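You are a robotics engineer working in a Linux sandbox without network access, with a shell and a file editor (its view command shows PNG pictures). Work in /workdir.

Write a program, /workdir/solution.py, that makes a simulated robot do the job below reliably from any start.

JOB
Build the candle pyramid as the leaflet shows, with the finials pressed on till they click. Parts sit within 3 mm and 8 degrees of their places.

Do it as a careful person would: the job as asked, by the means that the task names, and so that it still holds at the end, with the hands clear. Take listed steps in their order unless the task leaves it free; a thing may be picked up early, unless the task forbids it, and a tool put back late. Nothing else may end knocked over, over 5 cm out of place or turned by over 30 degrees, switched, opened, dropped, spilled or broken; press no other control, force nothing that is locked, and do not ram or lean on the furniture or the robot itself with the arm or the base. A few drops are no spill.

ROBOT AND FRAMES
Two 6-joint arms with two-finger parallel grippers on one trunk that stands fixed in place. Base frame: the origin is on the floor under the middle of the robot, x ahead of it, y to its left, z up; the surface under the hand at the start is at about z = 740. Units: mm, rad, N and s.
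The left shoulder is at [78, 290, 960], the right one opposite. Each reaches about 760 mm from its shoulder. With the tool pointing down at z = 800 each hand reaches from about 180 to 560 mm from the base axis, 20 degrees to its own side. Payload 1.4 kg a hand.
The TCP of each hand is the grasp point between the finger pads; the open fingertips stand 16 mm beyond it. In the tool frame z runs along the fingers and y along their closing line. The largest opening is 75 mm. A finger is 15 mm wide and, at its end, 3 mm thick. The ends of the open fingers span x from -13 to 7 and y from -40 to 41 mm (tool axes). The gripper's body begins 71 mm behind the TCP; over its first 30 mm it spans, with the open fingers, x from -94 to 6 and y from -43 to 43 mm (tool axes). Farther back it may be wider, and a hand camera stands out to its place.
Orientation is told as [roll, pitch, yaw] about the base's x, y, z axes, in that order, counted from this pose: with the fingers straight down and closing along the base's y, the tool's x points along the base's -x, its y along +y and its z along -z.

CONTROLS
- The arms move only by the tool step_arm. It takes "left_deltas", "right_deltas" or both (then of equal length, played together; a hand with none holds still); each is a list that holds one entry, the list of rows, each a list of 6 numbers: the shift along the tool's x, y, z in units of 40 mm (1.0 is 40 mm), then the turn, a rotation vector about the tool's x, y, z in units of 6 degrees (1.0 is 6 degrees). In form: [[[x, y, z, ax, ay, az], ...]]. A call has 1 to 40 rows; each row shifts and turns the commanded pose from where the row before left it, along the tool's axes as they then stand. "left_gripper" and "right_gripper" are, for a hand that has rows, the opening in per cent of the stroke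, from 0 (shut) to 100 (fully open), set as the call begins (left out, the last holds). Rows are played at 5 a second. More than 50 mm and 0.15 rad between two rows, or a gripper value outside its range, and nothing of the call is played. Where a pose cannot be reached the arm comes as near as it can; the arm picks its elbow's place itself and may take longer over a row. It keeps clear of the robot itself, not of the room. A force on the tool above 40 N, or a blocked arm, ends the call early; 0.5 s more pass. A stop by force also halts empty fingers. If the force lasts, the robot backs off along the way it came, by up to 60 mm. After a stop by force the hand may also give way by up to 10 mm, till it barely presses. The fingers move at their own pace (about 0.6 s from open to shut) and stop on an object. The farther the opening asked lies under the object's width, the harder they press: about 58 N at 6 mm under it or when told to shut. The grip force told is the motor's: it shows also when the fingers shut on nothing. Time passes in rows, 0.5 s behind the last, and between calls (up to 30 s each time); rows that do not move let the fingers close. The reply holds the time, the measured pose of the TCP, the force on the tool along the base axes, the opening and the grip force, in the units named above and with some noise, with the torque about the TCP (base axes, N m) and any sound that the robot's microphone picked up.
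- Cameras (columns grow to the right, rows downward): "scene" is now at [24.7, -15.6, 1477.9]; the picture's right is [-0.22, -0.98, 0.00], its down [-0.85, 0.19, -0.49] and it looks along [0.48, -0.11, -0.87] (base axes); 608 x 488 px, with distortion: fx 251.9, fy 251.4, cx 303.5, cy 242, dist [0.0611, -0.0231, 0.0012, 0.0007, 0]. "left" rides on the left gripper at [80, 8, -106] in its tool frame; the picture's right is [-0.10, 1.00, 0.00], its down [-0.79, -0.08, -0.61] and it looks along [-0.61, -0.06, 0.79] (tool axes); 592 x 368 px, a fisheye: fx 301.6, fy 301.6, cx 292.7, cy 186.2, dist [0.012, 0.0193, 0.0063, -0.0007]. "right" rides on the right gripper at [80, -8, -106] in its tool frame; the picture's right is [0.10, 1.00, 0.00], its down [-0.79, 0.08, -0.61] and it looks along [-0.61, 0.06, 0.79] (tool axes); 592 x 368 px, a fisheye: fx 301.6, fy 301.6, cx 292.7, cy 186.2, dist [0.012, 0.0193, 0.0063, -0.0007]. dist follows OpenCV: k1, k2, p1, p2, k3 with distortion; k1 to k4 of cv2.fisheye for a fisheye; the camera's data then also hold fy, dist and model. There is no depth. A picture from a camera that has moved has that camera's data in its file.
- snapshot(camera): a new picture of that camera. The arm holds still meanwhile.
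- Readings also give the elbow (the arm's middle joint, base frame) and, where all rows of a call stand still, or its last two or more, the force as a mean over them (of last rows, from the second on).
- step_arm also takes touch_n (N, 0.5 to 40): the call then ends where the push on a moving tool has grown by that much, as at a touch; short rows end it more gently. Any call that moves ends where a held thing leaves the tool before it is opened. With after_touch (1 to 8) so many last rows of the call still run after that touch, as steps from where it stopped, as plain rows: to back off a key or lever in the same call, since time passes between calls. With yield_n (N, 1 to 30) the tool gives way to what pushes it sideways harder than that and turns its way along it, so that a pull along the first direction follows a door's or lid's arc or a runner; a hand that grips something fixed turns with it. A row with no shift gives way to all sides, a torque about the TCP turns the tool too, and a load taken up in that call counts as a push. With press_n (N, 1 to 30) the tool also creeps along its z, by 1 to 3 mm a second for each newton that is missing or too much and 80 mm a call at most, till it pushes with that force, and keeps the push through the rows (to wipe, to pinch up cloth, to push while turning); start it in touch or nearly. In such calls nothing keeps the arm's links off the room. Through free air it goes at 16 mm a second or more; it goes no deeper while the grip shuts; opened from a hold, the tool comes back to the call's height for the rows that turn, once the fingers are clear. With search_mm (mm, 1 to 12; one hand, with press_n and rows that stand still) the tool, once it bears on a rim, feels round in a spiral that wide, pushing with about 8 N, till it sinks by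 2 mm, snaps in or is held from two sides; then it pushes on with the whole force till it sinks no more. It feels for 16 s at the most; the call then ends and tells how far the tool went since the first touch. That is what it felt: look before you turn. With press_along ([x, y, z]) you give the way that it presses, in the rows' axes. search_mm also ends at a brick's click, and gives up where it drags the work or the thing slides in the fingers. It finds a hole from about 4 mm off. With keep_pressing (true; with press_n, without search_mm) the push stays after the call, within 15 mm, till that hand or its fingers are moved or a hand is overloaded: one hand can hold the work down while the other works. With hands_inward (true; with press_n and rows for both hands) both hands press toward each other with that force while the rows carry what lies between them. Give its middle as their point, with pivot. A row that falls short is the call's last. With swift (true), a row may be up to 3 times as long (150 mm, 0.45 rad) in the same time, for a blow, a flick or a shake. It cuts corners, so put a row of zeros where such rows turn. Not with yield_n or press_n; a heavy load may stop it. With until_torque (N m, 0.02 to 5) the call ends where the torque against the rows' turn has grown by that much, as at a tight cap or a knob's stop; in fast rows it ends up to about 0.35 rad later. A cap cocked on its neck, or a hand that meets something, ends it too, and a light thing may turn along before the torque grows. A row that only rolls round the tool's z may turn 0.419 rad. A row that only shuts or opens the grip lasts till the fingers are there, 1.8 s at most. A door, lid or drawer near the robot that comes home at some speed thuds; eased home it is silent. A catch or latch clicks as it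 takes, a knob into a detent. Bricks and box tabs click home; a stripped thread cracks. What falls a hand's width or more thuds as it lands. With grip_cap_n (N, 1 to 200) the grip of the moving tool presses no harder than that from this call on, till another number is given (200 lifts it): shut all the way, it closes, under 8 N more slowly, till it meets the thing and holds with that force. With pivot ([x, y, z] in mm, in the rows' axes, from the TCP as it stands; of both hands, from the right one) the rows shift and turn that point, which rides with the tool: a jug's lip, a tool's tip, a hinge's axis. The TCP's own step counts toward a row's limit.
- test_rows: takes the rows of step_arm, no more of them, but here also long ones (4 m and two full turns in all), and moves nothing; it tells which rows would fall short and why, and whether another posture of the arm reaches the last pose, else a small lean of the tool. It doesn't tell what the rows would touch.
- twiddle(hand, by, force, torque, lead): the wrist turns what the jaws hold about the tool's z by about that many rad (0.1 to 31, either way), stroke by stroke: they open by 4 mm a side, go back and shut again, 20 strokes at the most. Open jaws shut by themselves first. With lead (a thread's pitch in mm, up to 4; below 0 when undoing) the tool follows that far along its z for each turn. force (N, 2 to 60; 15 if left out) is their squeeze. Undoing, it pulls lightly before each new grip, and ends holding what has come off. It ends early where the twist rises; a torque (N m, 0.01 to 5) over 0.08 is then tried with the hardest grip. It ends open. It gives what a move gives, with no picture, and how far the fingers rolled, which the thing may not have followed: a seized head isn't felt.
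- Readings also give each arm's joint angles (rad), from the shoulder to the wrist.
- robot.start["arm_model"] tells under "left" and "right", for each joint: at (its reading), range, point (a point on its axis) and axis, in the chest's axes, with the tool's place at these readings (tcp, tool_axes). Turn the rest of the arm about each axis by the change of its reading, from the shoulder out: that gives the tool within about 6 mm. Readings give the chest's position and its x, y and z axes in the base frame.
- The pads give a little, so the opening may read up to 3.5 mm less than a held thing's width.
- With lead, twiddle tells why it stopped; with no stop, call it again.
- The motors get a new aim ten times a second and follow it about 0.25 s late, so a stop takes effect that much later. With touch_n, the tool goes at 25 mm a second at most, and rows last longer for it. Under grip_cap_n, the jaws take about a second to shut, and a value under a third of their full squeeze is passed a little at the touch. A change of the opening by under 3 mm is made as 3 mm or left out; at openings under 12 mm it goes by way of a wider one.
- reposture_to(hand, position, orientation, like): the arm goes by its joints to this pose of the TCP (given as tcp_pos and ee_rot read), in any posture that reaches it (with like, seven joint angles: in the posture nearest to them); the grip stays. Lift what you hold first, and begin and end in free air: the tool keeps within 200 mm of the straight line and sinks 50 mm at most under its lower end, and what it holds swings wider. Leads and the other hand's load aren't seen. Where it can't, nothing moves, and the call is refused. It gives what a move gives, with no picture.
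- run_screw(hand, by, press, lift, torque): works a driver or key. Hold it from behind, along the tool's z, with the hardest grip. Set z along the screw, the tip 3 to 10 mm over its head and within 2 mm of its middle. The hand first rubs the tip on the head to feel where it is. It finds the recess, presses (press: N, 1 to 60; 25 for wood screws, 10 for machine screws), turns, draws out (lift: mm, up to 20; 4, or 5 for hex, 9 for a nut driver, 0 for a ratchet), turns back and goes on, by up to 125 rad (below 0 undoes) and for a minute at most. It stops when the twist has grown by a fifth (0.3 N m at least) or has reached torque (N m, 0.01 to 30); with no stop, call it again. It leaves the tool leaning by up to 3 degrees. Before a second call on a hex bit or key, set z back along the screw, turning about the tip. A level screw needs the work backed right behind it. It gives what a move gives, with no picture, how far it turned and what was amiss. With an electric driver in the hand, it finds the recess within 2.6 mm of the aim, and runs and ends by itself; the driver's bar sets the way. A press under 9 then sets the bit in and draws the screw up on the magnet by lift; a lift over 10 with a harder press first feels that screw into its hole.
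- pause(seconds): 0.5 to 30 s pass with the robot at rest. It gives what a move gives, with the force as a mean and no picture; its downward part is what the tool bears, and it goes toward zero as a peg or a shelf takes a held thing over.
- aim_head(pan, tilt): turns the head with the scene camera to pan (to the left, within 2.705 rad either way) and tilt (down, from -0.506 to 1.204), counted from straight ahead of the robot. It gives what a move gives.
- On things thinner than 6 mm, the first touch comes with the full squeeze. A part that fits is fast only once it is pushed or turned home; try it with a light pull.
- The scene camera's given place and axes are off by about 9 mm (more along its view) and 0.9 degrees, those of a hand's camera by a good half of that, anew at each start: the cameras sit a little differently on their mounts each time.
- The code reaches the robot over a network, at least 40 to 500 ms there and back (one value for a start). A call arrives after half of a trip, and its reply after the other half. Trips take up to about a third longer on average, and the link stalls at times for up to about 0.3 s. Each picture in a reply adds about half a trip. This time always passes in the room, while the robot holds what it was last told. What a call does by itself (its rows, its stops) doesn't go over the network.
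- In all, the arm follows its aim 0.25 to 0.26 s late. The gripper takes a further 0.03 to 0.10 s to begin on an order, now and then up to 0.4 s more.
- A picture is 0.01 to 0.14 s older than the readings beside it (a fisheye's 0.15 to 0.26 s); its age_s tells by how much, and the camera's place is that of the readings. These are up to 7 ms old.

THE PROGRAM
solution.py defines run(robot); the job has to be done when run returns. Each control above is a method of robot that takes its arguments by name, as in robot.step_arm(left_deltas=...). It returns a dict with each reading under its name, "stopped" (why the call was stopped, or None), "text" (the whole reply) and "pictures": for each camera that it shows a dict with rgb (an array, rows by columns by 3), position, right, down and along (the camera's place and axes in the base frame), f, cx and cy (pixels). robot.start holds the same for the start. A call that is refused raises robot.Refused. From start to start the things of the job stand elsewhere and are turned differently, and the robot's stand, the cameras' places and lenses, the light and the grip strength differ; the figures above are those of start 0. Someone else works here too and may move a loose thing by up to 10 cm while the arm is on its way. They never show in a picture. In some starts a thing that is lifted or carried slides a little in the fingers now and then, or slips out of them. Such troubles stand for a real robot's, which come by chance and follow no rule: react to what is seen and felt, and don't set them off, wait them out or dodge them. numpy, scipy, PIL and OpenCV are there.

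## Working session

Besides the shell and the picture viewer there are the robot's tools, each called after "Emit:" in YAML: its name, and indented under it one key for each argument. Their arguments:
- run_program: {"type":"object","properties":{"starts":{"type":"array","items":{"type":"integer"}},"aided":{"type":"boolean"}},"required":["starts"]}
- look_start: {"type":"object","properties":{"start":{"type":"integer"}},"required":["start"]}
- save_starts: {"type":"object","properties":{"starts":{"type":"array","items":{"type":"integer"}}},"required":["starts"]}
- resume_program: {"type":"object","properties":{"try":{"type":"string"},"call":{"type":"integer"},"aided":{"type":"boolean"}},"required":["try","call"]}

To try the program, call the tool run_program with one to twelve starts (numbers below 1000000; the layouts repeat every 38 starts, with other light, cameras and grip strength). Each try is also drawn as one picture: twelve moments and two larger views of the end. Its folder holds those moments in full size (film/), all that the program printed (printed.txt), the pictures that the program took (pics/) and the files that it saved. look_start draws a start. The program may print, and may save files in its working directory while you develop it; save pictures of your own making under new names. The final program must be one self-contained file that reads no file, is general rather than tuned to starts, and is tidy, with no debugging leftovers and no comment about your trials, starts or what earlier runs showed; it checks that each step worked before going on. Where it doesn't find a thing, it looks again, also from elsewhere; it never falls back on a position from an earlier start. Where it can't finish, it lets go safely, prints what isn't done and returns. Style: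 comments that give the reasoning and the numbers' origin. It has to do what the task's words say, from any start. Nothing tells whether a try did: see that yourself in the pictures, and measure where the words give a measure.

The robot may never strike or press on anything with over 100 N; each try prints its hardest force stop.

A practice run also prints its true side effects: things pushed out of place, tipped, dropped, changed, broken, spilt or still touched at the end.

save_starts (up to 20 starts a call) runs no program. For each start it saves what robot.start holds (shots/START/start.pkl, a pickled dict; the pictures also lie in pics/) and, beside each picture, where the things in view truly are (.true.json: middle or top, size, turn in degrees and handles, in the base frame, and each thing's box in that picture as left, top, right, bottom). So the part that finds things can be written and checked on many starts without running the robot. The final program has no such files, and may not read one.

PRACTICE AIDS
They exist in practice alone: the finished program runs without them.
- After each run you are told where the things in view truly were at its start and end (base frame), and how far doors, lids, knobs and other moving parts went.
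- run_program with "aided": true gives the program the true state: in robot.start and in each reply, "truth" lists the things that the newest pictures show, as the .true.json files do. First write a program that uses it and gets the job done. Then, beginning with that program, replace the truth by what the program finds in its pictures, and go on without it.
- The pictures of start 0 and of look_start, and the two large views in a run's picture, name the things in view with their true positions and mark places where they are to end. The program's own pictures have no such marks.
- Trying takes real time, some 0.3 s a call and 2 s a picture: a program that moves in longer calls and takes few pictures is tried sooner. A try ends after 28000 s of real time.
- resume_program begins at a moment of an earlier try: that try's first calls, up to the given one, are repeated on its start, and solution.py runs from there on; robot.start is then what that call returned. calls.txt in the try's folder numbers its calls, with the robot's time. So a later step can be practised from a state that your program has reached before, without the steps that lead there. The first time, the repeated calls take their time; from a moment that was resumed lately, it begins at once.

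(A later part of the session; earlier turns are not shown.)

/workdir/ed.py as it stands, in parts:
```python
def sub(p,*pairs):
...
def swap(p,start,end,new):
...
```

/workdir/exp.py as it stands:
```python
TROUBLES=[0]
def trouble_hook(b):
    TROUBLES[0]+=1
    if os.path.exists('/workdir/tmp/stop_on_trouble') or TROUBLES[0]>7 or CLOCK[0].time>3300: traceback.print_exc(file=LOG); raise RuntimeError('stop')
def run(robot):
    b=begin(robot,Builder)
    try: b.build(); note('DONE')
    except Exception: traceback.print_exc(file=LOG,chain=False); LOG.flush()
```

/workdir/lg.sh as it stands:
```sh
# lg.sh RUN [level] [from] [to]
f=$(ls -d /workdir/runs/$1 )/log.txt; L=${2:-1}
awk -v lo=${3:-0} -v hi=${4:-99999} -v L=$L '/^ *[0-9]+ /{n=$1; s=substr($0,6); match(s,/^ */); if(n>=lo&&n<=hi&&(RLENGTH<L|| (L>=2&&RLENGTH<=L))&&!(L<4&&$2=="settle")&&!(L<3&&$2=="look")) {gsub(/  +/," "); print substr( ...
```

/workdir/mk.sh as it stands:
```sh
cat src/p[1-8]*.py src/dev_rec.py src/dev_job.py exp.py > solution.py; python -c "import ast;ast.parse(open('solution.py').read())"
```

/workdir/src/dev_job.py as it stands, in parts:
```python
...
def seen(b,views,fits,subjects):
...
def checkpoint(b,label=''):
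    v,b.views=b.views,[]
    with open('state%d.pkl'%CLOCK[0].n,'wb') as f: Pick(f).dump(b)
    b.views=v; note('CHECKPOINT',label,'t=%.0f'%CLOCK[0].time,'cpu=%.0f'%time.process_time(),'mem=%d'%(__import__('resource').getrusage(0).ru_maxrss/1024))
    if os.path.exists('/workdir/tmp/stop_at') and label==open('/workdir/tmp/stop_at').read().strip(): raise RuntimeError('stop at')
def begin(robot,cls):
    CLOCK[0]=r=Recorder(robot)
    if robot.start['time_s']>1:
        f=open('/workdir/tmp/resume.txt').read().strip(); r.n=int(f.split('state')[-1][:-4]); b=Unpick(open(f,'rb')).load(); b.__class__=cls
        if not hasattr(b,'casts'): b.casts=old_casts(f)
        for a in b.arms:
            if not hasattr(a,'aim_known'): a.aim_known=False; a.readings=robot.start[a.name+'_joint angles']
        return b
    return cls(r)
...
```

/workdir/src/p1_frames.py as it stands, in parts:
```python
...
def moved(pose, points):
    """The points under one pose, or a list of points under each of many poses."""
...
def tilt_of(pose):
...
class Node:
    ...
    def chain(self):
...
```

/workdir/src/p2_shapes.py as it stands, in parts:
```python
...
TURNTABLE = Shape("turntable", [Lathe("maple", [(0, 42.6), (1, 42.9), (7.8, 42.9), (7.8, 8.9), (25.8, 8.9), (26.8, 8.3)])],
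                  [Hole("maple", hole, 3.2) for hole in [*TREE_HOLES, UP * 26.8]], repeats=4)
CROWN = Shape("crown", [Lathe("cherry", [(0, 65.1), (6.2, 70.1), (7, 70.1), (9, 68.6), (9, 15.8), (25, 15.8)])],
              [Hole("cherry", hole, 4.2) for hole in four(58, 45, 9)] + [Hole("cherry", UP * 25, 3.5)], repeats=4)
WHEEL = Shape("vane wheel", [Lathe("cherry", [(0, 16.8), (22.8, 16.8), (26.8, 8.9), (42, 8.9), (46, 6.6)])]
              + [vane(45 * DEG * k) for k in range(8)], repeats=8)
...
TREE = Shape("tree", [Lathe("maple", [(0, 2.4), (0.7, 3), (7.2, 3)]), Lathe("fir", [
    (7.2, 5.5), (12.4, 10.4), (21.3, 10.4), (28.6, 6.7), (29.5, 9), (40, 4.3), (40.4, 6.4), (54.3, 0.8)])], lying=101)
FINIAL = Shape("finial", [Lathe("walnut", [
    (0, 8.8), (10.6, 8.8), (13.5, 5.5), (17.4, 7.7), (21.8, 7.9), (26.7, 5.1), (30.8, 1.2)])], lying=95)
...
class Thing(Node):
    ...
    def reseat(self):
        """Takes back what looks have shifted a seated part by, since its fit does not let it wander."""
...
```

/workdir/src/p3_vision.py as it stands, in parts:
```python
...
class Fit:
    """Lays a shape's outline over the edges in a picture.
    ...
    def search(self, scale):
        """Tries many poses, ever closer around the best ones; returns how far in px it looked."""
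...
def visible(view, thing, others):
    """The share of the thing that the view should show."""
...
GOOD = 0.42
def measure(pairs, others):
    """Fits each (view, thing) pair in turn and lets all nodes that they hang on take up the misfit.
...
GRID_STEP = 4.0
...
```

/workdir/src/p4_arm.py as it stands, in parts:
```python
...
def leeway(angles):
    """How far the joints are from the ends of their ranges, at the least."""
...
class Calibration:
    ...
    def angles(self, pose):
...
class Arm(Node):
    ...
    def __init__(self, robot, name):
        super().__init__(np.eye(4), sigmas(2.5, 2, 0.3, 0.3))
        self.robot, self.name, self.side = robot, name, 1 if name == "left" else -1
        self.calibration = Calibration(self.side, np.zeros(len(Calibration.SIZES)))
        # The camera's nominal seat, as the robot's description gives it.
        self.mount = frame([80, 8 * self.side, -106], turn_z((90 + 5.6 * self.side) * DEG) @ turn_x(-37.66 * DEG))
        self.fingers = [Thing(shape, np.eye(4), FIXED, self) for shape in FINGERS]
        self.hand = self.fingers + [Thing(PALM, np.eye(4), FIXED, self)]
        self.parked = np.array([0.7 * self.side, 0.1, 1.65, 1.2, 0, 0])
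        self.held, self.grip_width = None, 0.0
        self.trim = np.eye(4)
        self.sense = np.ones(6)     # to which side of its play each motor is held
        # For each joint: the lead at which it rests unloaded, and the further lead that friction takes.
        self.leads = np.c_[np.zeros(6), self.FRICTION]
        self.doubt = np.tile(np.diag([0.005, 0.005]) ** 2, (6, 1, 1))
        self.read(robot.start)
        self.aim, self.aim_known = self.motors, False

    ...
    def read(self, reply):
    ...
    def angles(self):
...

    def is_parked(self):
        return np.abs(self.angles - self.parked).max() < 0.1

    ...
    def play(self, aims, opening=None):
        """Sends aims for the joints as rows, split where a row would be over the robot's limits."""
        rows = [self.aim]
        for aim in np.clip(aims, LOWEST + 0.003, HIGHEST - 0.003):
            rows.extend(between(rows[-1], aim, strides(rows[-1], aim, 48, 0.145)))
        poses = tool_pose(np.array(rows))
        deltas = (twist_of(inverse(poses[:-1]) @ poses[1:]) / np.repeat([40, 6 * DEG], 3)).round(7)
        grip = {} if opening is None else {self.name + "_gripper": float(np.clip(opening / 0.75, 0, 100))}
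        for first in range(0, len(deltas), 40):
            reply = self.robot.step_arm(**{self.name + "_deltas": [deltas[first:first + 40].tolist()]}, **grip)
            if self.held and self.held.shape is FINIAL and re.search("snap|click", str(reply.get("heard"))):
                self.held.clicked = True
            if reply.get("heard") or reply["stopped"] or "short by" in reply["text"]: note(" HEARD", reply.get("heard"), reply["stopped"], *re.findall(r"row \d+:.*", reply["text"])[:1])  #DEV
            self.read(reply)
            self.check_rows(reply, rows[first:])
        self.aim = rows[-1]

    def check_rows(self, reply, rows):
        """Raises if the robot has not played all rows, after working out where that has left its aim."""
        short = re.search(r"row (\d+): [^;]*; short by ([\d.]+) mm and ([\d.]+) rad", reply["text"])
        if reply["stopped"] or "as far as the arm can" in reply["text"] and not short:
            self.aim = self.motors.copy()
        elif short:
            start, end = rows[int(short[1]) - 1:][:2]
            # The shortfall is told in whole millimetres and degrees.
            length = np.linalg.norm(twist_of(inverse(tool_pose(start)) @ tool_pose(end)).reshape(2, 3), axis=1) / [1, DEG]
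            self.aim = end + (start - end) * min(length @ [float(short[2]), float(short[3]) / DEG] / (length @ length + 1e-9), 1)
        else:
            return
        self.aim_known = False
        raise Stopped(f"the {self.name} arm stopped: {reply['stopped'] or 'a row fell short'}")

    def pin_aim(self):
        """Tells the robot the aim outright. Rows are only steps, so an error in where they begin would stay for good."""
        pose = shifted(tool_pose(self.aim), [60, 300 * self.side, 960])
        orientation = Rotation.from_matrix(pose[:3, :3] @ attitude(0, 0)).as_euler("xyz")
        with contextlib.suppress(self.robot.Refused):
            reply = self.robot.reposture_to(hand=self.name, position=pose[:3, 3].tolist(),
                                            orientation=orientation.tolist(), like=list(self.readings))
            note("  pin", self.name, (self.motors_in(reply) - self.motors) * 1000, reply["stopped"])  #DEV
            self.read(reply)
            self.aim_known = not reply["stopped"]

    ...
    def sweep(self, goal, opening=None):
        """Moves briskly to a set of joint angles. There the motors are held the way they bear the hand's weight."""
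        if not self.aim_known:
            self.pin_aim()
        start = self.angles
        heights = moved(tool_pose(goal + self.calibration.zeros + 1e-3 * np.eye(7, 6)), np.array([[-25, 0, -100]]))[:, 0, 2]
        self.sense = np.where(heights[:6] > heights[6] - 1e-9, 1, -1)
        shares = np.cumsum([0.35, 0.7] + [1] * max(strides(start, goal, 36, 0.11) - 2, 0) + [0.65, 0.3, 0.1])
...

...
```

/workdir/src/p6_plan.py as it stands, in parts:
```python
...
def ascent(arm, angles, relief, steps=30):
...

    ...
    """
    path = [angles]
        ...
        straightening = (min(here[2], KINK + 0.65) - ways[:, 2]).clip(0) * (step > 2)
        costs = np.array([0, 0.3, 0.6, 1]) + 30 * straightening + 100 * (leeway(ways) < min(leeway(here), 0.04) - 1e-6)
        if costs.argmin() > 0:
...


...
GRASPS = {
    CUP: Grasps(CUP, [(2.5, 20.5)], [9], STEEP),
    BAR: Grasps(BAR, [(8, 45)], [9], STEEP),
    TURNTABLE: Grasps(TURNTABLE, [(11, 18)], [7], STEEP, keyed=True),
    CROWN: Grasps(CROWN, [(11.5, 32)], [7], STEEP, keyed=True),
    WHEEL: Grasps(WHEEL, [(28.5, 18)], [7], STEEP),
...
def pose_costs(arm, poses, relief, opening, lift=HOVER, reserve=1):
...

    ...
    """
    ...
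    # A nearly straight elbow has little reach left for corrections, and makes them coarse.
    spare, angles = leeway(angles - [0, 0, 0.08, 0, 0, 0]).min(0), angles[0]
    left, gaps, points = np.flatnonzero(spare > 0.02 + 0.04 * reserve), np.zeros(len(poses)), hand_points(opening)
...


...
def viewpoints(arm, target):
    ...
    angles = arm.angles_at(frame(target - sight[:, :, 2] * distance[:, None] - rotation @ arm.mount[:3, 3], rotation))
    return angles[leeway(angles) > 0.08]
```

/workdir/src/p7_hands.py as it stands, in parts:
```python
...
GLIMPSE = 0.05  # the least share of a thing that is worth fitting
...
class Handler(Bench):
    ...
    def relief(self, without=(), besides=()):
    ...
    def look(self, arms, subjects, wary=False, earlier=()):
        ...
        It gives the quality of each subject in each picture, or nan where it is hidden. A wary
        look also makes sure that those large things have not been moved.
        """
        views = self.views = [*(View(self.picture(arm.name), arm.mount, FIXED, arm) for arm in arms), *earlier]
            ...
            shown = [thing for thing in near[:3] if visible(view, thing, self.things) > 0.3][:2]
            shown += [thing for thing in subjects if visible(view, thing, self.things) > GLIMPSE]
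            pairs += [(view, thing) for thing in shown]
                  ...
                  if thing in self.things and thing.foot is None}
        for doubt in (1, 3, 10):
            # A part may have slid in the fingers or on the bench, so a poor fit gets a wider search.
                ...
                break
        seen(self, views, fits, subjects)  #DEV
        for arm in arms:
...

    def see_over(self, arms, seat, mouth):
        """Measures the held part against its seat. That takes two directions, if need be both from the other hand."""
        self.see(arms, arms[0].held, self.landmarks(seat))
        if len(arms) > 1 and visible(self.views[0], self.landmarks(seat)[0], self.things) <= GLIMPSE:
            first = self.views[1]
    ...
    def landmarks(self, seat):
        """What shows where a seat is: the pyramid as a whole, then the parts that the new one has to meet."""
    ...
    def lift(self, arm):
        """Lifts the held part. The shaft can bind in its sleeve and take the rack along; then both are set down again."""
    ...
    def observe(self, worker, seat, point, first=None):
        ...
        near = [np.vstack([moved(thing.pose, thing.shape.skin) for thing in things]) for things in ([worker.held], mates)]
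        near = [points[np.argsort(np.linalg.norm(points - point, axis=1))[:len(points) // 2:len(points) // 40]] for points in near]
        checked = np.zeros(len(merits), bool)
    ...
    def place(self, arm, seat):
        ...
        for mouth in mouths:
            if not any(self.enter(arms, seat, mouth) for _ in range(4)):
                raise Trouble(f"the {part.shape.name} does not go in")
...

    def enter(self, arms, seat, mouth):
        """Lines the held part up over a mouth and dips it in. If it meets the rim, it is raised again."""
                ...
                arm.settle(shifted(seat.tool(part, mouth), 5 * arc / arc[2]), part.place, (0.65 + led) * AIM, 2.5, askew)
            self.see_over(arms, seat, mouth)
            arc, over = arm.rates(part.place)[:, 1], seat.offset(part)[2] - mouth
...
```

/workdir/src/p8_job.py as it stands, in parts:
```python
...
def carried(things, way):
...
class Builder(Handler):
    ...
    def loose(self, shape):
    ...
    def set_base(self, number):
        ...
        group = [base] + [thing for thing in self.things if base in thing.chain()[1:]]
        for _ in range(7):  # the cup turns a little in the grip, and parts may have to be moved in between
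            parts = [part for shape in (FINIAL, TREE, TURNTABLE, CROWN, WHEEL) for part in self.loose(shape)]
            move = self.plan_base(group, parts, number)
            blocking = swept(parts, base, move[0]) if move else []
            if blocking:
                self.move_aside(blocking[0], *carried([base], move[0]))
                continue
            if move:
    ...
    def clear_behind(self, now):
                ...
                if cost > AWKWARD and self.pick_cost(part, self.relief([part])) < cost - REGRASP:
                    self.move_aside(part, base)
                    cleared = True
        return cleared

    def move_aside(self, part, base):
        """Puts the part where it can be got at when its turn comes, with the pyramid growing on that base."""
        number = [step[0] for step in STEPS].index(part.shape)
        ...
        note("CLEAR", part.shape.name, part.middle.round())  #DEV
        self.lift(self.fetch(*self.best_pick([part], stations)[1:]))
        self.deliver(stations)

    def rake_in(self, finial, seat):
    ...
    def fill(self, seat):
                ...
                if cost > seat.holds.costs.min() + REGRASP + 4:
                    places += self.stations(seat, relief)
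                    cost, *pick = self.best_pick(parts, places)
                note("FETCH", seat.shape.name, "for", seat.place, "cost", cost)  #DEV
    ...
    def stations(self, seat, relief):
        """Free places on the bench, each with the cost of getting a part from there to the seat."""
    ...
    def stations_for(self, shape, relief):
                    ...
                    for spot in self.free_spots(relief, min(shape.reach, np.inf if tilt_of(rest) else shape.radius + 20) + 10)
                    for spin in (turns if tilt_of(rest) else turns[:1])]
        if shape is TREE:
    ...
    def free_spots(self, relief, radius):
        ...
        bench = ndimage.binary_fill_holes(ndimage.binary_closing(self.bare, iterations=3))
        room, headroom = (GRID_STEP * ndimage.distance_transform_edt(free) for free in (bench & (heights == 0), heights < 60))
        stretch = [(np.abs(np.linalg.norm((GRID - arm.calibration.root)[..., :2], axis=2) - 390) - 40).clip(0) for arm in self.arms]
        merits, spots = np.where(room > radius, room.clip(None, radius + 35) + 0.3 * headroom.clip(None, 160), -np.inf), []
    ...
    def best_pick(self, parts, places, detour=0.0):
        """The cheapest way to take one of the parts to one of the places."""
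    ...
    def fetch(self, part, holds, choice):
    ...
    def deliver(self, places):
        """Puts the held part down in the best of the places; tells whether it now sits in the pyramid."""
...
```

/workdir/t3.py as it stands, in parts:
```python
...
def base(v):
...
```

```bash
cd /workdir && cp -r src tmp/src_bak6 && cat ed.py && sed -n '/^class Node/,$p' src/p1_frames.py && cat > tmp/e59.py <<'E'
import sys; sys.path.insert(0,'/workdir')
from ed import *
swap('p7','        for doubt in (1, 3, 10):','        seen(self, views','''        best = None
        for doubt in (1, 3, 10):
            # A part may have slid in the fingers or on the bench, so a poor fit gets a wider search.
            for thing in self.things:
                thing.reseat()
            for thing, slack in slacks.items():
                thing.slack = slack * (doubt if thing is held else min(doubt, 3))
            fits = dict(zip(pairs, measure(pairs, self.things)))
            for thing, slack in slacks.items():
                thing.slack = slack
            # That may also go astray, so it counts only if it fits clearly better.
            merit = sum(fit.quality * min(fit.count / 60, 1) for fit in fits.values())
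            if best is None or merit > best[0] + 0.05:
                best = merit, fits, {node: node.local for pair in pairs for end in pair for node in end.chain()}
            _, fits, poses = best
            for node, local in poses.items():
                node.local = local
            qualities = np.array([[fits[view, thing].quality if (view, thing) in fits and fits[view, thing].count >= Fit.FEWEST
                                   else np.nan for view in views] for thing in subjects])
            if not (qualities < GOOD).any() or doubt > 1 and ((qualities[-1] > GOOD).any() or not held):
                break
''')
sub('p7',('''if visible(view, thing, self.things) > GLIMPSE]''','''if visible(view, thing, self.things) > (0.25 if wary else GLIMPSE)]'''),
('''A wary
        look also makes sure that those large things have not been moved.''','''A wary
        look does not go by glimpses, and makes sure that those large things have not been moved.'''),
('''[:len(points) // 2:len(points) // 40]] for points in near]''','''[np.int32(np.geomspace(0.02, 0.5, 20) * len(points))]]
                for points in near]'''),
('''    def see_over(self, arms, seat, mouth):
        """Measures the held part against its seat. That takes two directions, if need be both from the other hand."""''',
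'''    def see_over(self, arms, seat, mouth, doubtful):
        """Measures the held part against its seat. That takes two directions; in doubt, the other hand gives both."""'''),
('''if len(arms) > 1 and visible(self.views[0], self.landmarks(seat)[0], self.things) <= GLIMPSE:''',
 '''if len(arms) > 1 and (doubtful or visible(self.views[0], self.landmarks(seat)[0], self.things) <= GLIMPSE):'''),
('self.enter(arms, seat, mouth) for _ in range(4)','self.enter(arms, seat, mouth, attempt > 0) for attempt in range(4)'),
('def enter(self, arms, seat, mouth):','def enter(self, arms, seat, mouth, doubtful):'),
('self.see_over(arms, seat, mouth)','self.see_over(arms, seat, mouth, doubtful)'))
sub('p4',('self.aim, self.aim_known = self.motors, False','self.aim, self.calls_since_pin = self.motors, np.inf'),
('''        self.aim_known = False
''','''        self.calls_since_pin = np.inf
'''),
('''            self.read(reply)
            self.check_rows''','''            self.calls_since_pin += 1
            self.read(reply)
            self.check_rows'''),
('self.aim_known = not reply["stopped"]','self.calls_since_pin = np.inf if reply["stopped"] else 0'),
('if not self.aim_known:','if self.calls_since_pin > 20:'),
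('Rows are only steps, so an error in where they begin would stay for good.','Rows are only steps, so their errors add up, to 10 mm in 400 calls.'),
('''    def is_parked(self):''','''    def leeway(self, angles):
        """How far the joints are from their ends. The wrist meets its stop early if it is bent more than is read."""
        return leeway(angles + np.eye(6)[3] * max(self.calibration.zeros[3] + 0.03, 0))

    def is_parked(self):'''))
sub('p6',('100 * (leeway(ways) < min(leeway(here), 0.04) - 1e-6)','100 * (arm.leeway(ways) < min(arm.leeway(here), 0.04) - 1e-6)'),
('spare, angles = leeway(angles -','spare, angles = arm.leeway(angles -'),
('return angles[leeway(angles) > 0.08]','return angles[arm.leeway(angles) > 0.08]'))
sub('p8',('''        for _ in range(7):  # the cup turns a little in the grip, and parts may have to be moved in between
            parts = [part for shape in (FINIAL, TREE, TURNTABLE, CROWN, WHEEL) for part in self.loose(shape)]
''','''        staying = []
        for _ in range(8):  # the cup turns a little in the grip, and parts may have to be moved in between
            parts = [part for shape in (FINIAL, TREE, TURNTABLE, CROWN, WHEEL) for part in self.loose(shape) if part not in staying]
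'''),
('''                self.move_aside(blocking[0], *carried([base], move[0]))
''','''                if not self.move_aside(blocking[0], *carried([base], move[0])):
                    staying.append(blocking[0])
'''),
('''                    self.move_aside(part, base)
                    cleared = True
''','''                    cleared |= self.move_aside(part, base)
'''),
('''"""Puts the part where it can be got at when its turn comes, with the pyramid growing on that base."""''','''"""Puts the part where it can be got at when the pyramid has grown on that base; tells whether it could."""'''),
('''        self.lift(self.fetch(*self.best_pick([part], stations)[1:]))
        self.deliver(stations)
''','''        cost, *pick = self.best_pick([part], stations)
        if cost < np.inf:
            self.lift(self.fetch(*pick))
            self.deliver(stations)
        return bool(cost < np.inf)
'''),
('''                    places += self.stations(seat, relief)
                    cost, *pick''','''                    places += self.stations(seat, relief if seat.shape.is_small else self.relief(parts))
                    cost, *pick'''),
('''for spin in (turns if tilt_of(rest) else turns[:1])]''','''for spin in turns[:8 if tilt_of(rest) else 1 + GRASPS[shape].keyed]]'''),
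('''        room, headroom = (GRID_STEP * ndimage.distance_transform_edt(free) for free in (bench & (heights == 0), heights < 60))
''','''        inside, room, headroom = (GRID_STEP * ndimage.distance_transform_edt(free) for free in (bench, heights == 0, heights < 60))
        room = np.minimum(room, inside + 0.6 * max(radius - 50, 0))     # a large part may overhang the bench a little
'''))
E
python tmp/e59.py; grep -n "is_small\b.*=" src/p1*.py src/p2*.py; grep -n "def is_small" -A4 src/p*.py; sed -i "s/if not hasattr(a,'aim_known'): a.aim_known=False;/if not hasattr(a,'calls_since_pin'): a.calls_since_pin=np.inf;/" src/dev_job.py; bash mk.sh; cat mall.sh; grep -n "reposture" mock.py
```

```text
def sub(p,*pairs):
    p='/workdir/src/'+[f for f in __import__('os').listdir('/workdir/src') if f.startswith(p)][0] if '/' not in p else p
    s=open(p).read()
    for a,b in pairs:
        assert a in s,a
        s=s.replace(a,b)
    open(p,'w').write(s)
def swap(p,start,end,new):
    p='/workdir/src/'+[f for f in __import__('os').listdir('/workdir/src') if f.startswith(p)][0]
    s=open(p).read(); a=s.index(start); b=s.index(end,a) if end else len(s)
    open(p,'w').write(s[:a]+new+s[b:])
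class Node:
    """A pose within its parent's, with the slack (one sigma, parent's axes) that a look may take up."""

    def __init__(self, local, slack, parent=None):
        self.local, self.slack, self.parent = local, np.array(slack, float), parent

    @property
    def pose(self):
        return self.local if self.parent is None else self.parent.pose @ self.local

    @property
    def place(self):
        return self.pose[:3, 3].copy()

    def chain(self):
        return [self] + (self.parent.chain() if self.parent else [])

    def hang(self, parent, pose, slack):
        self.parent, self.slack = parent, np.array(slack, float)
        self.local = pose if parent is None else inverse(parent.pose) @ pose

    def adjust(self, step):
        self.local = frame(self.local[:3, 3] + step[:3], turn(step[3:]) @ self.local[:3, :3])

    def slack_frame(self):
        return frame(self.place, self.parent.pose[:3, :3] if self.parent else np.eye(3))


src/p2_shapes.py:160:        self.is_small = self.reach < 35
# mall.sh N...
cd /workdir; printf '%s\n' "$@" | xargs -P2 -I{} sh -c 'python mock2.py {} >/dev/null 2>&1'
for n in "$@"; do echo -n "== $n: "; grep "base move" tmp/m$n/log.txt | tail -1 | awk '{$1="";print}' | tr -d '\n'; grep -E "^ *[0-9]+ .*(FETCH|TROUBLE|DONE|CLEAR|station)|^[A-Za-z]*Error" tmp/m$n/log.txt | sed -E 's/^ *[0-9]+ +//; s/FETCH (..)[a-z ]*for \[[^]]*\] cost ([0-9inf]*).*/\1\2/; s/deliver station.*/S/; s/ +/ /g' | tr '\n' ' '; grep CHECKP tmp/m$n/log.txt | tail -1 | grep -o "cpu=.*"; done
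```

```bash
cd /workdir && cat > tmp/e60.py <<'E'
import sys; sys.path.insert(0,'/workdir')
from ed import *
sub('p8',('relief if seat.shape.is_small else self.relief(parts)','self.relief(parts) if len(parts) == 1 else relief'))
E
python tmp/e60.py; sed -i 's/TROUBLES\[0\]>7 or CLOCK\[0\].time>3300/TROUBLES[0]>13 or CLOCK[0].time>5000/' exp.py; bash mk.sh; cat mock2.py; nproc
```

```text
"""Runs solution.py's job on a saved survey with a friction-band arm and no vision. usage: mock2.py N"""
import os; os.environ['OMP_NUM_THREADS']='1'; os.environ['OPENBLAS_NUM_THREADS']='1'
import sys,pickle
N=sys.argv[1]; os.makedirs(f'/workdir/tmp/m{N}',exist_ok=True); os.chdir(f'/workdir/tmp/m{N}')
exec(compile(open('/workdir/solution.py').read(),'/workdir/solution.py','exec'))
rng=np.random.default_rng(0); B=[None]
class Mock:
    pushing=False
    class Refused(Exception): pass
    def __init__(s):
        s.start=pickle.load(open(f'/workdir/shots/{int(N)%38}/start.pkl','rb')); s.t=0
        s.q={h:Arm(s,h).motors for h in('left','right')}; s.P={h:tool_pose(q) for h,q in s.q.items()}; s.o={h:75. for h in s.q}; s.w=18
    def rep(s):
        r=dict(text='',heard='snap' if s.pushing else None,stopped=None,time_s=s.t,pictures={})
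        for h,f in(('left',-1),('right',1)):
            q=s.q[h]; P=tool_pose(q); r[h+'_tcp_pos']=P[:3,3]+[60,-300*f,960]; r[h+'_ee_rot']=Rotation.from_matrix(P[:3,:3]@attitude(0,0)).as_euler('xyz')
            r[h+'_joint angles']=[f*q[0],q[1],0,q[2],q[3],f*q[4]+np.pi/2,f*q[5]]; r[h+'_opening']=s.o[h]; r[h+'_wrist_force']=[0,0,0]
        return r
    def step_arm(s,**k):
        s.t+=.7; F=np.array([0.0135, 0.024, 0.018, 0.024, 0.022, 0.017])
        for h in s.q:
            e=rng.normal(size=3)*.3
            if h+'_gripper' in k: s.o[h]=k[h+'_gripper']*.75 or s.w-1.5
            for row in k.get(h+'_deltas',[[]])[0]:
                row=np.array(row); assert np.linalg.norm(row[:3])<1.25 and np.linalg.norm(row[3:])<1.43
                s.P[h]=s.P[h]@twist(row*np.repeat([40,6*DEG],3)); a=tool_angles(shifted(s.P[h],e)); s.q[h]=np.clip(s.q[h],a-F,a+F); s.t+=.2
        return s.rep()
    def pause(s,**k): return s.rep()
    aim_head=reposture_to=pause
def survey(b,pan):
    d=pickle.load(open(f'/workdir/tmp/survey_{N}.pkl','rb')); b.clutter=d['clutter']; b.bare=d['bare']; b.errors=[0]; S={s.name:s for s in ALL_SHAPES}
    b.things=[Thing(S[k],p,STANDING) for k,p in d['things']]
    for a,(c,m) in zip(b.arms,d['cal']): a.calibration=Calibration(a.side,c if len(c)==22 else np.r_[c[:10],0,0,0,c[16:]]); a.mount=m; a.drop_trim(); a.sweep(a.parked)
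Bench.survey=survey; Handler.look=lambda s,arms,sub,*a,**k:np.full((len(sub),len(arms)),.8); M=Mock(); _pick=Handler.grasp; Handler.identify=lambda *a:None; Handler.see_over=lambda *a:None; Handler.has_risen=lambda *a:False
def pick(s,arm,part,tool,opening,width): M.w=width; _pick(s,arm,part,tool,opening,width)
Handler.grasp=pick; checkpoint=lambda b,l='':note('CHECKPOINT',l,'t=%.0f cpu=%.0f mem=%d'%(M.t,time.process_time(),__import__('resource').getrusage(0).ru_maxrss/1024)); _place=Handler.place; _rel=Handler.release; LAST=[None]
def place(s,arm,seat,spin): LAST[0]=seat.pose@spin; return _place(s,arm,seat,spin)
def release(s,arm):
    p=arm.held; _rel(s,arm)
    if p: p.local=LAST[0]

_push=Arm.push
def push(s,*a):
    M.pushing=True; _push(s,*a); M.pushing=False
Arm.push=push; Bench.fallen=lambda s:[]; Bench.take_stock=lambda s:None
if os.path.exists('/workdir/mock_more.py'): exec(open('/workdir/mock_more.py').read())
run(M)
2
```

```bash
cd /workdir && echo /workdir/runs/041_start24/state910.pkl > tmp/resume.txt
```

```text
(no output)
```

Emit:
resume_program:
  try: "041_start24"
  call: 910
  aided: true

```text
start 24: the program ran to its end; ended at 3030 s after 447 calls; force stops 0; side effects: none; picture: runs/042_start24/film.png
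truly, at the start (base frame, mm): pyramid base middle [595.0, 110.0, 755.0], turned -90.0 degrees; maple turntable middle [491.0, -161.0, 753.0], turned 22.0 degrees; cherry crown middle [651.0, -127.0, 752.0], turned -17.0 degrees; fan shaft middle [415.0, -15.0, 825.0], turned -88.0 degrees; vane wheel middle [629.0, 317.0, 763.0], turned -91.0 degrees; maple pillar middle [491.0, 424.0, 822.0], turned -92.0 degrees; turned tree middle [365.0, 96.0, 767.0], turned -156.0 degrees; red candle middle [437.0, 426.0, 780.0], turned -92.0 degrees; maple pillar middle [490.0, 376.0, 822.0], turned -92.0 degrees; turned tree middle [356.0, 335.0, 767.0], turned -146.0 degrees; red candle middle [436.0, 378.0, 780.0], turned -92.0 degrees; maple pillar middle [488.0, 328.0, 822.0], turned -92.0 degrees; turned tree middle [355.0, 190.0, 767.0], turned -52.0 degrees; red candle middle [434.0, 330.0, 780.0], turned -92.0 degrees; maple pillar middle [487.0, 280.0, 822.0], turned -92.0 degrees; turned tree middle [539.0, -73.0, 767.0], turned -79.0 degrees
truly, at the end (base frame, mm): pyramid base middle [569.0, 110.0, 755.0], turned -52.0 degrees; maple turntable middle [570.0, 110.0, 776.0], turned 37.0 degrees; cherry crown middle [569.0, 110.0, 883.0], turned 38.0 degrees; vane wheel middle [570.0, 110.0, 941.0], turned -117.0 degrees; maple pillar middle [511.0, 117.0, 818.0], turned -133.0 degrees; turned tree middle [546.0, 92.0, 791.0], turned -131.0 degrees; maple pillar middle [562.0, 53.0, 818.0], turned -124.0 degrees; red candle middle [506.0, 61.0, 796.0], turned -93.0 degrees; maple pillar middle [576.0, 168.0, 818.0], turned -112.0 degrees; turned tree middle [551.0, 134.0, 791.0], turned -64.0 degrees; red candle middle [520.0, 173.0, 796.0], turned -114.0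 degrees; red candle middle [618.0, 47.0, 796.0], turned -83.0 degrees; walnut finial middle [511.0, 117.0, 895.0], turned -114.0 degrees; walnut finial middle [576.0, 168.0, 895.0], turned 160.0 degrees; felt dauber middle [410.0, 478.0, 767.0], turned -90.0 degrees; turned lid middle [408.0, 555.0, 756.0], turned -90.0 degrees
Trouble: the finial lies otherwise than it seemed.
```

```bash
cd /workdir; bash lg.sh 042_start24 2 | grep -v "fallen\|pick\|HEARD snap" | cut -c1-130; echo /workdir/runs/041_start48/state131.pkl > tmp/resume.txt; echo pillar > tmp/stop_at
```

```text
 910 FETCH crown for [572.81 109.52 870.42] cost 9.61
 912 pin left [ 1.11 -1.96 17.55 -8.31 -0.1 5.21] None
 914 pin right [ 0.32 -0.86 1.01 -0.77 -0.15 0.13] None
 925 deliver station [ 484. -156. 752.5] 0.86 [ 0.68 0.39 -0.63]
 936 FETCH crown for [571.11 109.22 870.38] cost 2.44
 950 deliver SEAT [571.17 109.19 882.88] 0.95 [ 0.78 0.13 -0.61]
 981 RESULT [-0.45 -0.38 -1.32] 0.66
 982 pin right [ 0.15 0.06 -0.07 -0.07 0.02 0.02] None
 983 CHECKPOINT crown t=2219 cpu=12 mem=242
 983 FETCH finial for [628.87 102.3 879.17] cost 5.07
 984 pin left [-0.35 0.11 0.08 0. 0.04 -0.1 ] None
 994 deliver SEAT [629.3 102.12 894.54] 1.77 [ 0.66 0.72 -0.21]
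1020 RESULT [-0.01 -0.05 -0. ] 0.30
1021 CHECKPOINT finial t=2305 cpu=18 mem=253
1021 FETCH finial for [577.66 167.97 879.62] cost 16.04
1023 pin right [ 0.25 -0.18 0.21 0.12 -0.05 0.03] None
1040 deliver station [ 384. -184. 748.43] 0.91 [-0.1 -0.05 -0.99]
1049 FETCH finial for [577.17 167.79 879.83] cost 5.29
1051 pin right [-0. 0.2 0.02 -0.14 -0.01 -0. ] None
1059 deliver SEAT [577.24 167.73 895.23] 2.29 [ 0.93 0.31 -0.22]
1085 RESULT [-0.03 0. 0.08] 0.42
1086 CHECKPOINT finial t=2445 cpu=27 mem=265
1086 FETCH finial for [563.44 52.62 879.39] cost 15.41
1088 pin right [ 0.03 0.14 0.01 0.01 0.2 -0.02] None
1100 deliver station [ 384. -184. 748.43] 0.86 [ 0.55 -0.54 -0.64]
1115 FETCH finial for [562.65 53.06 879.43] cost 3.78
1117 pin left [ 1.01 -0.06 0.05 0.04 0.36 0.12] None
1130 deliver SEAT [562.7 53.02 894.83] 5.34 [ 0.62 0.68 -0.39]
1157 RESULT [-0.08 0.08 0.14] 0.27
1159 CHECKPOINT finial t=2618 cpu=38 mem=281
1159 FETCH finial for [512.86 116.45 879.54] cost 21.74
1161 pin right [-0.94 -0.19 1.5 -2.15 0.01 0.23] None
1170 deliver station [ 384. -180. 748.43] 0.92 [ 0.21 0.26 -0.94]
1178 FETCH finial for [512.86 116.45 879.54] cost 4.00
1182 TROUBLE the finial lies otherwise than it seemed
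1184 FETCH finial for [512.86 116.45 879.54] cost 6.70
1199 deliver SEAT [512.9 116.43 894.94] 4.68 [ 1. -0.03 0.09]
1201 pin right [ 0.56 0.11 -0.1 -0.14 -0.27 0.2 ] None
1235 RESULT [ 0.02 -0. 0.09] 0.41
1236 CHECKPOINT finial t=2790 cpu=52 mem=281
1236 FETCH fan shaft for [570.17 111.51 769.85] cost 1.98
1238 pin right [ 0.02 -0.03 -0.03 0.28 0.18 -0.1 ] None
1256 rack [0.93 0.61] [ 0.7 1.28 -0.06] [-16.04 15.7 39.96]
1257 deliver SEAT [570.19 110.44 851.36] 0.87 [ 0.7 -0.28 -0.65]
1307 RESULT [ 0.6 -0.07 -0.43] 0.77
1308 CHECKPOINT fan shaft t=2932 cpu=61 mem=281
1308 FETCH vane wheel for [570.86 109.81 918.51] cost 2.05
1310 pin left [-0.09 0.94 -0.55 -0.14 0.01 -0.02] None
1321 deliver SEAT [571.02 109.67 941.95] 0.91 [ 0.65 -0.26 -0.71]
1354 RESULT [ 0.28 -0.17 -2.4 ] 0.39
1355 CHECKPOINT vane wheel t=3023 cpu=65 mem=281
1356 pin left [-0.34 -0.63 0.49 -0.11 0.04 -0.09] None
1357 DONE
```

Emit:
resume_program:
  try: "041_start48"
  call: 131
  aided: true

```text
start 48: the program ran to its end; ended at 2467 s after 1125 calls; force stops 0; side effects: none; picture: runs/043_start48/film.png
truly, at the start (base frame, mm): pyramid base middle [445.0, 10.0, 755.0], turned -90.0 degrees; maple turntable middle [366.0, -201.0, 753.0], turned -82.0 degrees; cherry crown middle [518.0, -202.0, 752.0], turned -105.0 degrees; fan shaft middle [258.0, -134.0, 825.0], turned -90.0 degrees; vane wheel middle [480.0, 217.0, 763.0], turned -175.0 degrees; maple pillar middle [312.0, 277.0, 822.0], turned -90.0 degrees; turned tree middle [203.0, 185.0, 767.0], turned -162.0 degrees; red candle middle [258.0, 277.0, 780.0], turned -90.0 degrees; maple pillar middle [312.0, 229.0, 822.0], turned -90.0 degrees; turned tree middle [201.0, -294.0, 767.0], turned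 13.0 degrees; red candle middle [258.0, 229.0, 780.0], turned -90.0 degrees; maple pillar middle [312.0, 181.0, 822.0], turned -90.0 degrees; turned tree middle [320.0, 10.0, 767.0], turned -176.0 degrees; red candle middle [258.0, 181.0, 780.0], turned -90.0 degrees; maple pillar middle [312.0, 133.0, 822.0], turned -90.0 degrees; turned tree middle [299.0, -118.0, 767.0], turned -137.0 degrees
truly, at the end (base frame, mm): pyramid base middle [432.0, 9.0, 755.0], turned -102.0 degrees; maple turntable middle [433.0, 8.0, 776.0], turned -10.0 degrees; cherry crown middle [518.0, -202.0, 752.0], turned -105.0 degrees; fan shaft middle [258.0, -134.0, 825.0], turned -90.0 degrees; vane wheel middle [480.0, 217.0, 763.0], turned -175.0 degrees; maple pillar middle [312.0, 277.0, 822.0], turned -90.0 degrees; turned tree middle [427.0, -21.0, 791.0], turned -88.0 degrees; red candle middle [258.0, 277.0, 780.0], turned -90.0 degrees; maple pillar middle [312.0, 229.0, 822.0], turned -90.0 degrees; turned tree middle [462.0, 3.0, 791.0], turned -141.0 degrees; red candle middle [258.0, 229.0, 780.0], turned -90.0 degrees; maple pillar middle [312.0, 181.0, 822.0], turned -90.0 degrees; turned tree middle [438.0, 38.0, 791.0], turned -14.0 degrees; red candle middle [258.0, 181.0, 780.0], turned -90.0 degrees; maple pillar middle [480.0, 41.0, 819.0], turned -51.0 degrees; turned tree middle [403.0, 14.0, 791.0], turned 54.0 degrees
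Trouble: the tree is not where it was expected.
Trouble: the tree lies otherwise than it seemed.
Trouble: the tree is not where it was seen.
Trouble: the fingers shut to 29 mm on the tree.
Trouble: the right arm does not reach.
Trouble: a part of the pyramid does not show.
Trouble: the right arm stopped: a row fell short.
Trouble: the right arm stopped: a row fell short.
Trouble: no part for this step can be got at.
Trouble: no part for this step can be got at.
Trouble: no part for this step can be got at.
Trouble: the tree lies otherwise than it seemed.
Trouble: a part of the pyramid does not show.
Trouble: the pillar does not go in.
```

```bash
cd /workdir; rm tmp/stop_at; bash lg.sh 043_start48 3 | grep -v "fallen\|look\|HEARD snap\|pin \|opening\|at grasp" | cut -c1-130
```

```text
 131 FETCH tree for [437.49 -17.72 764.59] cost 5.73
 131 pick [ 290.99 -116.03 767.2 ] tilt 0 right 3.07 [-0.49 -0.09 -0.87]
 146 deliver SEAT [437.82 -17.89 791.63] 1.82 [-0.22 0.54 -0.81]
 152 observer [-190.6 110.04 46.78] 0.40 802 14
 163 miss [ 2.68 -0.55] h 1.86 [-2.98 -4.56 0. ]
 167 miss [0.22 0.76] h 3.50 [-0.37 -0.43 -0. ]
 172 miss [ 0.45 -0.37] h 5.55 [-1.06 -0.86 -0. ]
 173 dipped [-1.73 -0.92 -4.12]
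 175 seen [-1.61 -0.75 -4.61]
 180 TROUBLE the tree is not where it was expected
 185 FETCH tree for [438.81 -17.3 764.63] cost 2.54
 185 pick [439.27 -17.32 791.67] tilt 1 right 1.27 [ 0.05 0.42 -0.9 ]
 188 TROUBLE the tree lies otherwise than it seemed
 190 FETCH tree for [438.56 -15.98 764.5 ] cost 3.79
 190 pick [437.96 -41.76 776.92] tilt 23 left 1.92 [ 0.07 -0.38 -0.92]
 192 TROUBLE the tree is not where it was seen
 231 find tree 0.67/0.43@[444, -48, 771]
 231 FETCH tree for [437.78 -16.34 764.47] cost 6.28
 231 pick [ 194.29 -292.9 767.2 ] tilt 1 right 3.11 [-0.45 -0.24 -0.86]
 244 deliver SEAT [437.94 -16.51 791.61] 6.92 [-0.11 0.48 -0.87]
 250 observer [-56.96 212.58 46.78] 0.33 782 40
 261 miss [-0.17 -0.02] h 4.24 [ 0.41 -0.54 -0. ]
 262 dipped [-1.83 -0.42 -3.88]
 264 seen [-0.09 -0.14 -3.98]
 269 RESULT [ 0.15 -0.11 0.47] 2.06
 270 CHECKPOINT tree t=564 cpu=28 mem=266
 270 FETCH tree for [438.82 42.64 764.85] cost 12.41
 270 pick [193.91 188.9 767.26] tilt 0 left 7.52 [ 0.08 0.02 -1. ]
 282 deliver SEAT [438.93 42.68 791.93] 1.61 [ 0.12 -0. -0.99]
 286 observer [-136.94 -237.19 58.22] 0.37 768 80
 299 miss [-0.47 -0.28] h 6.31 [-0.41 -0.45 -0. ]
 300 dipped [-1.79 0.69 -3.18]
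 302 seen [ 0.25 0.3 -3.18]
 307 RESULT [0.06 0.26 0.15] 0.39
 309 CHECKPOINT tree t=645 cpu=41 mem=348
 309 FETCH tree for [407.51 12.58 765.14] cost 16.81
 309 pick [443.67 -48.3 770.99] tilt 101 right 10.00 [-0.15 0.64 -0.75]
 321 TROUBLE the fingers shut to 29 mm on the tree
 324 FETCH tree for [408.3 12.4 764.95] cost 22.08
 324 pick [445.39 -47.92 770.86] tilt 102 right 10.18 [-0.2 0.63 -0.75]
 336 deliver station [521.6 24.6 791.85] 4.16 [-0.13 0.72 -0.68]
 341 observer [ -0. 180.96 38.46] 0.46 623 17
 346 TROUBLE the right arm does not reach
 349 deliver station [506.07 4.42 791.55] 7.31 [-0.11 0.77 -0.63]
 353 observer [ 56.96 212.58 46.78] 0.39 601 44
 363 RESULT [ -1.75 -11.16 -0.93] 21.39
 363 TROUBLE a part of the pyramid does not show
 407 find tree 0.85/0.27@[415, 40, 789] 0.34/0.17@[453, 26, 786]
 407 find tree 0.35/0.52@[451, 29, 791] 0.38/0.43@[438, -9, 795]
 407 FETCH tree for [430.41 41.17 765.07] cost 2.31
 407 pick [415.5 39.79 789.18] tilt 1 left 0.97 [ 0.15 -0.4 -0.9 ]
 418 deliver SEAT [430.28 43.02 791.79] 2.23 [ 0.34 0.3 -0.89]
 425 observer [ 70.89 -264.55 58.22] 0.42 764 30
 438 miss [1.41 0.61] h 5.39 [-0.93 0.4 -0. ]
 442 miss [ 0.57 -0.61] h 6.04 [ 0.25 -0.2 -0. ]
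 446 miss [-0.05 -0.25] h 6.09 [-0.23 -0.21 0. ]
 447 dipped [ 0.02 0.24 -0.43]
 448 dipped [ 0.02 -0.05 -0.36]
 450 seen [ 0.02 -0.09 0.39]
 454 observer [-194.86 -337.5 181.73] 0.38 790 57
 457 miss [11.37 2.03] h 4.74 [-0.01 -0.02 -0. ]
 466 observer [-306.4 -82.1 147.92] 0.31 791 34
 470 miss [ 0.55 -1.91] h 5.14 [-0.07 -0.61 0. ]
 476 observer [ -88.61 -330.69 72.77] 0.48 784 30
 482 miss [0.44 0.79] h 5.08 [ 0.22 -0.33 0. ]
 486 observer [-306.4 -82.1 147.92] 0.44 790 16
 489 HEARD None None row 23: the arm would meet the other arm; short by 4.0 mm and 0.035 rad)
 489 TROUBLE the right arm stopped: a row fell short
 490 HEARD None None row 3: the arm would meet the other arm; short by 20.0 mm and 0.052 rad)
 490 TROUBLE2 the right arm stopped: a row fell short
 515 find tree 0.63/0.59@[443, 6, 780]
 515 deliver SEAT [435.93 -16.75 791.63] 5.82 [-0.15 -0.42 -0.9 ]
 521 observer [ 136.94 -237.19 58.21] 0.41 891 31
 532 miss [-0.57 -1.52] h 9.27 [-0.84 0.24 -0. ]
 538 miss [-0.54 -1.52] h 9.28 [-0.86 0.66 0. ]
 552 miss [-0.32 -3.02] h 5.68 [-0.48 -0.18 -0. ]
 560 miss [-4.24 -0.1 ] h 4.82 [ 0.57 -0.46 -0. ]
 565 miss [-5.78 -4.69] h 3.84 [ 0.25 0. -0. ]
 569 miss [0.62 0.76] h 5.67 [-0.21 -0.24 0. ]
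 570 dipped [-0.1 1.09 -3.79]
 572 seen [ 1.1 1.81 -3.76]
 577 RESULT [-2.54 -1.71 -0.15] 1.42
 579 FETCH tree for [446.75 -10.46 764.75] cost 6.90
 579 pick [444.34 -12.31 791.75] tilt 1 left 3.35 [ 0.63 -0.51 -0.59]
 592 deliver SEAT [446.48 -9.71 791.62] 2.41 [ 0.74 -0.37 -0.56]
 597 observer [ -0. -220.08 46.78] 0.69 851 25
 607 miss [0.92 2.31] h 4.85 [ 0.4 -0.15 0. ]
 614 miss [ 0.13 -0.96] h 4.10 [-0.44 -0.68 -0. ]
 621 miss [-0.4 0.06] h 3.30 [ 0.07 -0.03 0. ]
 622 dipped [-1.13 0.48 -2.32]
 624 seen [-0.57 0.26 -1.91]
 629 RESULT [4.56 2.6 0.3 ] 0.34
 631 FETCH tree for [439.36 -14.62 764.52] cost 7.92
 631 pick [444.12 -12.18 791.96] tilt 0 left 3.97 [ 0.48 -0.11 -0.87]
 641 deliver SEAT [439.65 -14.36 791.58] 0.98 [ 0.49 -0.12 -0.86]
 646 observer [-136.94 -237.19 58.22] 0.55 875 33
 656 miss [-0.14 0.63] h 3.06 [ 0.36 -0.21 0. ]
 657 dipped [-0.47 0.67 -0.96]
 658 dipped [-0.45 0.82 -1.05]
 660 seen [ 0.1 0.62 -1.12]
 665 RESULT [-0.61 0.04 0.3 ] 0.51
 668 CHECKPOINT tree t=1352 cpu=126 mem=353
 668 FETCH tree for [407.47 35.81 765.26] cost 2.58
 668 pick [499.05 -6.38 788.61] tilt 13 right 0.93 [ 0.53 0.3 -0.79]
 682 deliver SEAT [407.35 36.3 792.04] 1.88 [ 0.41 -0.16 -0.9 ]
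 690 observer [136.94 237.19 58.22] 0.54 917 9
 700 miss [0.28 0.19] h 4.76 [-0.19 -0.09 0. ]
 701 dipped [-1.08 -1.1 -4.48]
 703 seen [ 0.1 -0.03 -4.26]
 708 RESULT [-0.11 0.15 0.64] 0.39
 709 CHECKPOINT tree t=1430 cpu=131 mem=353
 709 FETCH tree for [402.03 -6.37 764.96] cost inf
 709 TROUBLE no part for this step can be got at
 712 FETCH tree for [402.03 -6.37 764.96] cost inf
 712 TROUBLE no part for this step can be got at
 712 FETCH tree for [402.03 -6.37 764.96] cost inf
 712 TROUBLE no part for this step can be got at
 751 FETCH tree for [401.81 -6.38 764.77] cost 35.39
 751 pick [452.27 -2.75 780.38] tilt 101 right 14.33 [ 0.42 0.47 -0.78]
 764 deliver station [ 360. -228. 749.28] 1.03 [ 0.44 0.44 -0.78]
 776 FETCH tree for [402.32 -6.28 764.77] cost 10.57
 776 pick [ 360. -228. 749.28] tilt 101 right 1.72 [-0.25 -0.25 -0.93]
 780 TROUBLE the tree lies otherwise than it seemed
 782 FETCH tree for [402.32 -6.28 764.77] cost 2.12
 782 pick [ 358.63 -231.26 767.16] tilt 0 right 0.94 [ 0.5 -0. -0.87]
 793 deliver SEAT [402.97 -7.19 791.82] 2.33 [ 0.44 0.25 -0.86]
 801 observer [-274.71 158.6 147.92] 0.40 753 69
 814 miss [-0.11 -0.18] h 5.58 [-0. -0.34 0. ]
 815 dipped [-0.96 -0.5 -1.13]
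 816 dipped [-0.81 -0.44 -1.17]
 818 seen [ 0.31 -0.54 -0.99]
 823 RESULT [-0.28 0.37 0.2 ] 0.08
 823 TROUBLE a part of the pyramid does not show
 868 FETCH pillar for [473.08 44.27 748.76] cost 1.76
 868 pick [305.28 136.8 822.83] tilt 0 left 0.89 [ 0.44 -0.22 -0.87]
 877 deliver SEAT [473.46 44.8 818.3 ] 0.86 [ 0.42 -0.27 -0.87]
 882 observer [ 70.89 -264.55 58.21] 0.39 546 68
 900 miss [-0.5 -0.06] h 6.68 [-0.29 -0.13 -0. ]
 901 dipped [-1.31 0.13 -2.39]
 903 seen [-1.39 0.21 -2.05]
 904 push 3 [ 0.88 -2.01 9.4 ]
 905 push 6 [ 0.99 -1.99 8.04]
 906 push 9 [ 0.19 -2.48 6.86]
 917 observer [ -82.1 -306.4 147.92] 0.20 549 148
 920 miss [-1.54 0.11] h 5.85 [-0.31 0.65 -0. ]
 924 observer [ 56.96 -212.58 46.78] 0.29 560 51
 929 miss [-0.4 -0.05] h 6.11 [-0.39 0.38 -0. ]
 930 dipped [-1.23 0.19 -1.69]
 931 dipped [-1.25 0.39 -1.7 ]
 933 seen [-0.86 -0.03 -1.32]
 934 push 3 [ 1.52 -1.77 9.35]
 935 push 6 [ 1.51 -0.89 7.64]
 936 push 9 [ 1.19 -1.81 6.64]
 951 observer [ -82.1 -306.4 147.92] 0.19 548 171
 954 miss [-1.01 1.93] h 5.82 [-0.1 1.06 -0. ]
 959 observer [ 56.96 -212.58 46.78] 0.26 556 65
 963 miss [-0.23 -0.21] h 5.75 [-0.35 1.3 -0. ]
 964 dipped [-0.55 -0.15 -0.63]
 965 dipped [-0.51 0.16 -0.89]
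 967 seen [-0.23 -0.26 -0.63]
 982 observer [ -82.1 -306.4 147.92] 0.22 547 148
 986 miss [-0.75 0.12] h 5.62 [-0.25 -0.15 0. ]
 991 observer [ 56.96 -212.58 46.78] 0.25 556 67
 996 miss [0.58 0.29] h 5.68 [-0.12 -0.37 -0. ]
 997 dipped [0.82 0.35 0.26]
 998 dipped [ 0.62 0.51 -0.17]
1000 seen [ 0.57 -0.05 -0.26]
1001 TROUBLE the pillar does not go in
1003 deliver station [372. 140. 809.5] 0.85 [ 0.45 -0.26 -0.85]
1060 find tree 0.75/0.39@[457, 12, 772]
1060 find tree 0.57/0.27@[463, 9, 776]
1060 find tree 0.77/0.62@[455, 11, 780]
1060 FETCH tree for [443.64 -11.71 764.23] cost 40.80
1060 pick [455.32 11.23 780.27] tilt 101 right 20.53 [-0.11 0.11 -0.99]
1071 deliver station [ 360. -228. 749.28] 1.59 [ 0.07 0.2 -0.98]
1084 FETCH tree for [443.91 -12.31 764.08] cost 11.28
1084 pick [ 360. -228. 749.28] tilt 101 right 1.69 [ 0. -0.52 -0.86]
1098 deliver station [410.68 -60.14 790.88] 1.05 [ 0.32 0.72 -0.62]
1104 observer [-306.4 82.1 147.92] 0.38 691 137
1113 RESULT [-1.38 -8.75 -3.91] 2.34
1115 FETCH tree for [444.22 -12.07 764.11] cost 2.51
1115 pick [409.83 -68.68 787.18] tilt 2 left 1.05 [ 0.37 -0.18 -0.91]
1130 deliver SEAT [445.3 -11.8 791.3] 1.91 [ 0.39 -0.17 -0.91]
1135 observer [ -56.96 -212.58 46.78] 0.62 864 6
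1150 miss [-0.8 0.55] h 4.42 [-0.03 -0.28 0. ]
1154 miss [0.38 0.03] h 4.62 [ 0.03 -0.44 -0. ]
1155 dipped [-0.2 0.38 -1.05]
1156 dipped [-0.48 0.61 -1.81]
1158 seen [-0.01 0.1 -2.1 ]
1163 RESULT [-0.17 0.02 0.13] 0.05
1165 CHECKPOINT tree t=2318 cpu=244 mem=380
1165 SPIN 21.57
1165 base move turntable [0. 0. 0.] 21.57 0.00 4.07
1181 base now [424.65 12.15 764.87] 84.86
1181 SPIN 5.14
1181 base move turntable [0. 0. 0.] 5.14 0.00 4.05
1198 base now [424.29 12.59 765.33] 84.82
1198 SPIN 5.18
1198 base move turntable [0. 0. 0.] 5.18 0.00 4.05
1212 base now [424.8 12.16 764.78] 91.48
1212 FETCH pillar for [473.18 44.12 748.71] cost 1.75
1212 pick [369.81 141.31 809.5 ] tilt 0 left 0.88 [ 0.47 -0.18 -0.86]
1222 deliver SEAT [473.65 44.38 818.47] 1.62 [ 0.47 0.16 -0.87]
1225 observer [ 0. -342.35 72.77] 0.36 550 33
1235 miss [-0.9 -0.63] h 5.87 [-0.14 -0.37 0. ]
1240 miss [0.25 0.14] h 6.03 [ 0.13 -0.34 -0. ]
1241 dipped [-0.68 0.41 -1.96]
1242 dipped [-0.84 0.65 -2.39]
1244 seen [-0.65 0.62 -1.93]
1245 push 3 [-7.24 -2.24 6.72]
1246 push 6 [-7.98 -2.04 -1.84]
1252 RESULT [-0.25 0.62 0.05] 0.29
1254 CHECKPOINT pillar t=2467 cpu=258 mem=406
RuntimeError: stop at
```

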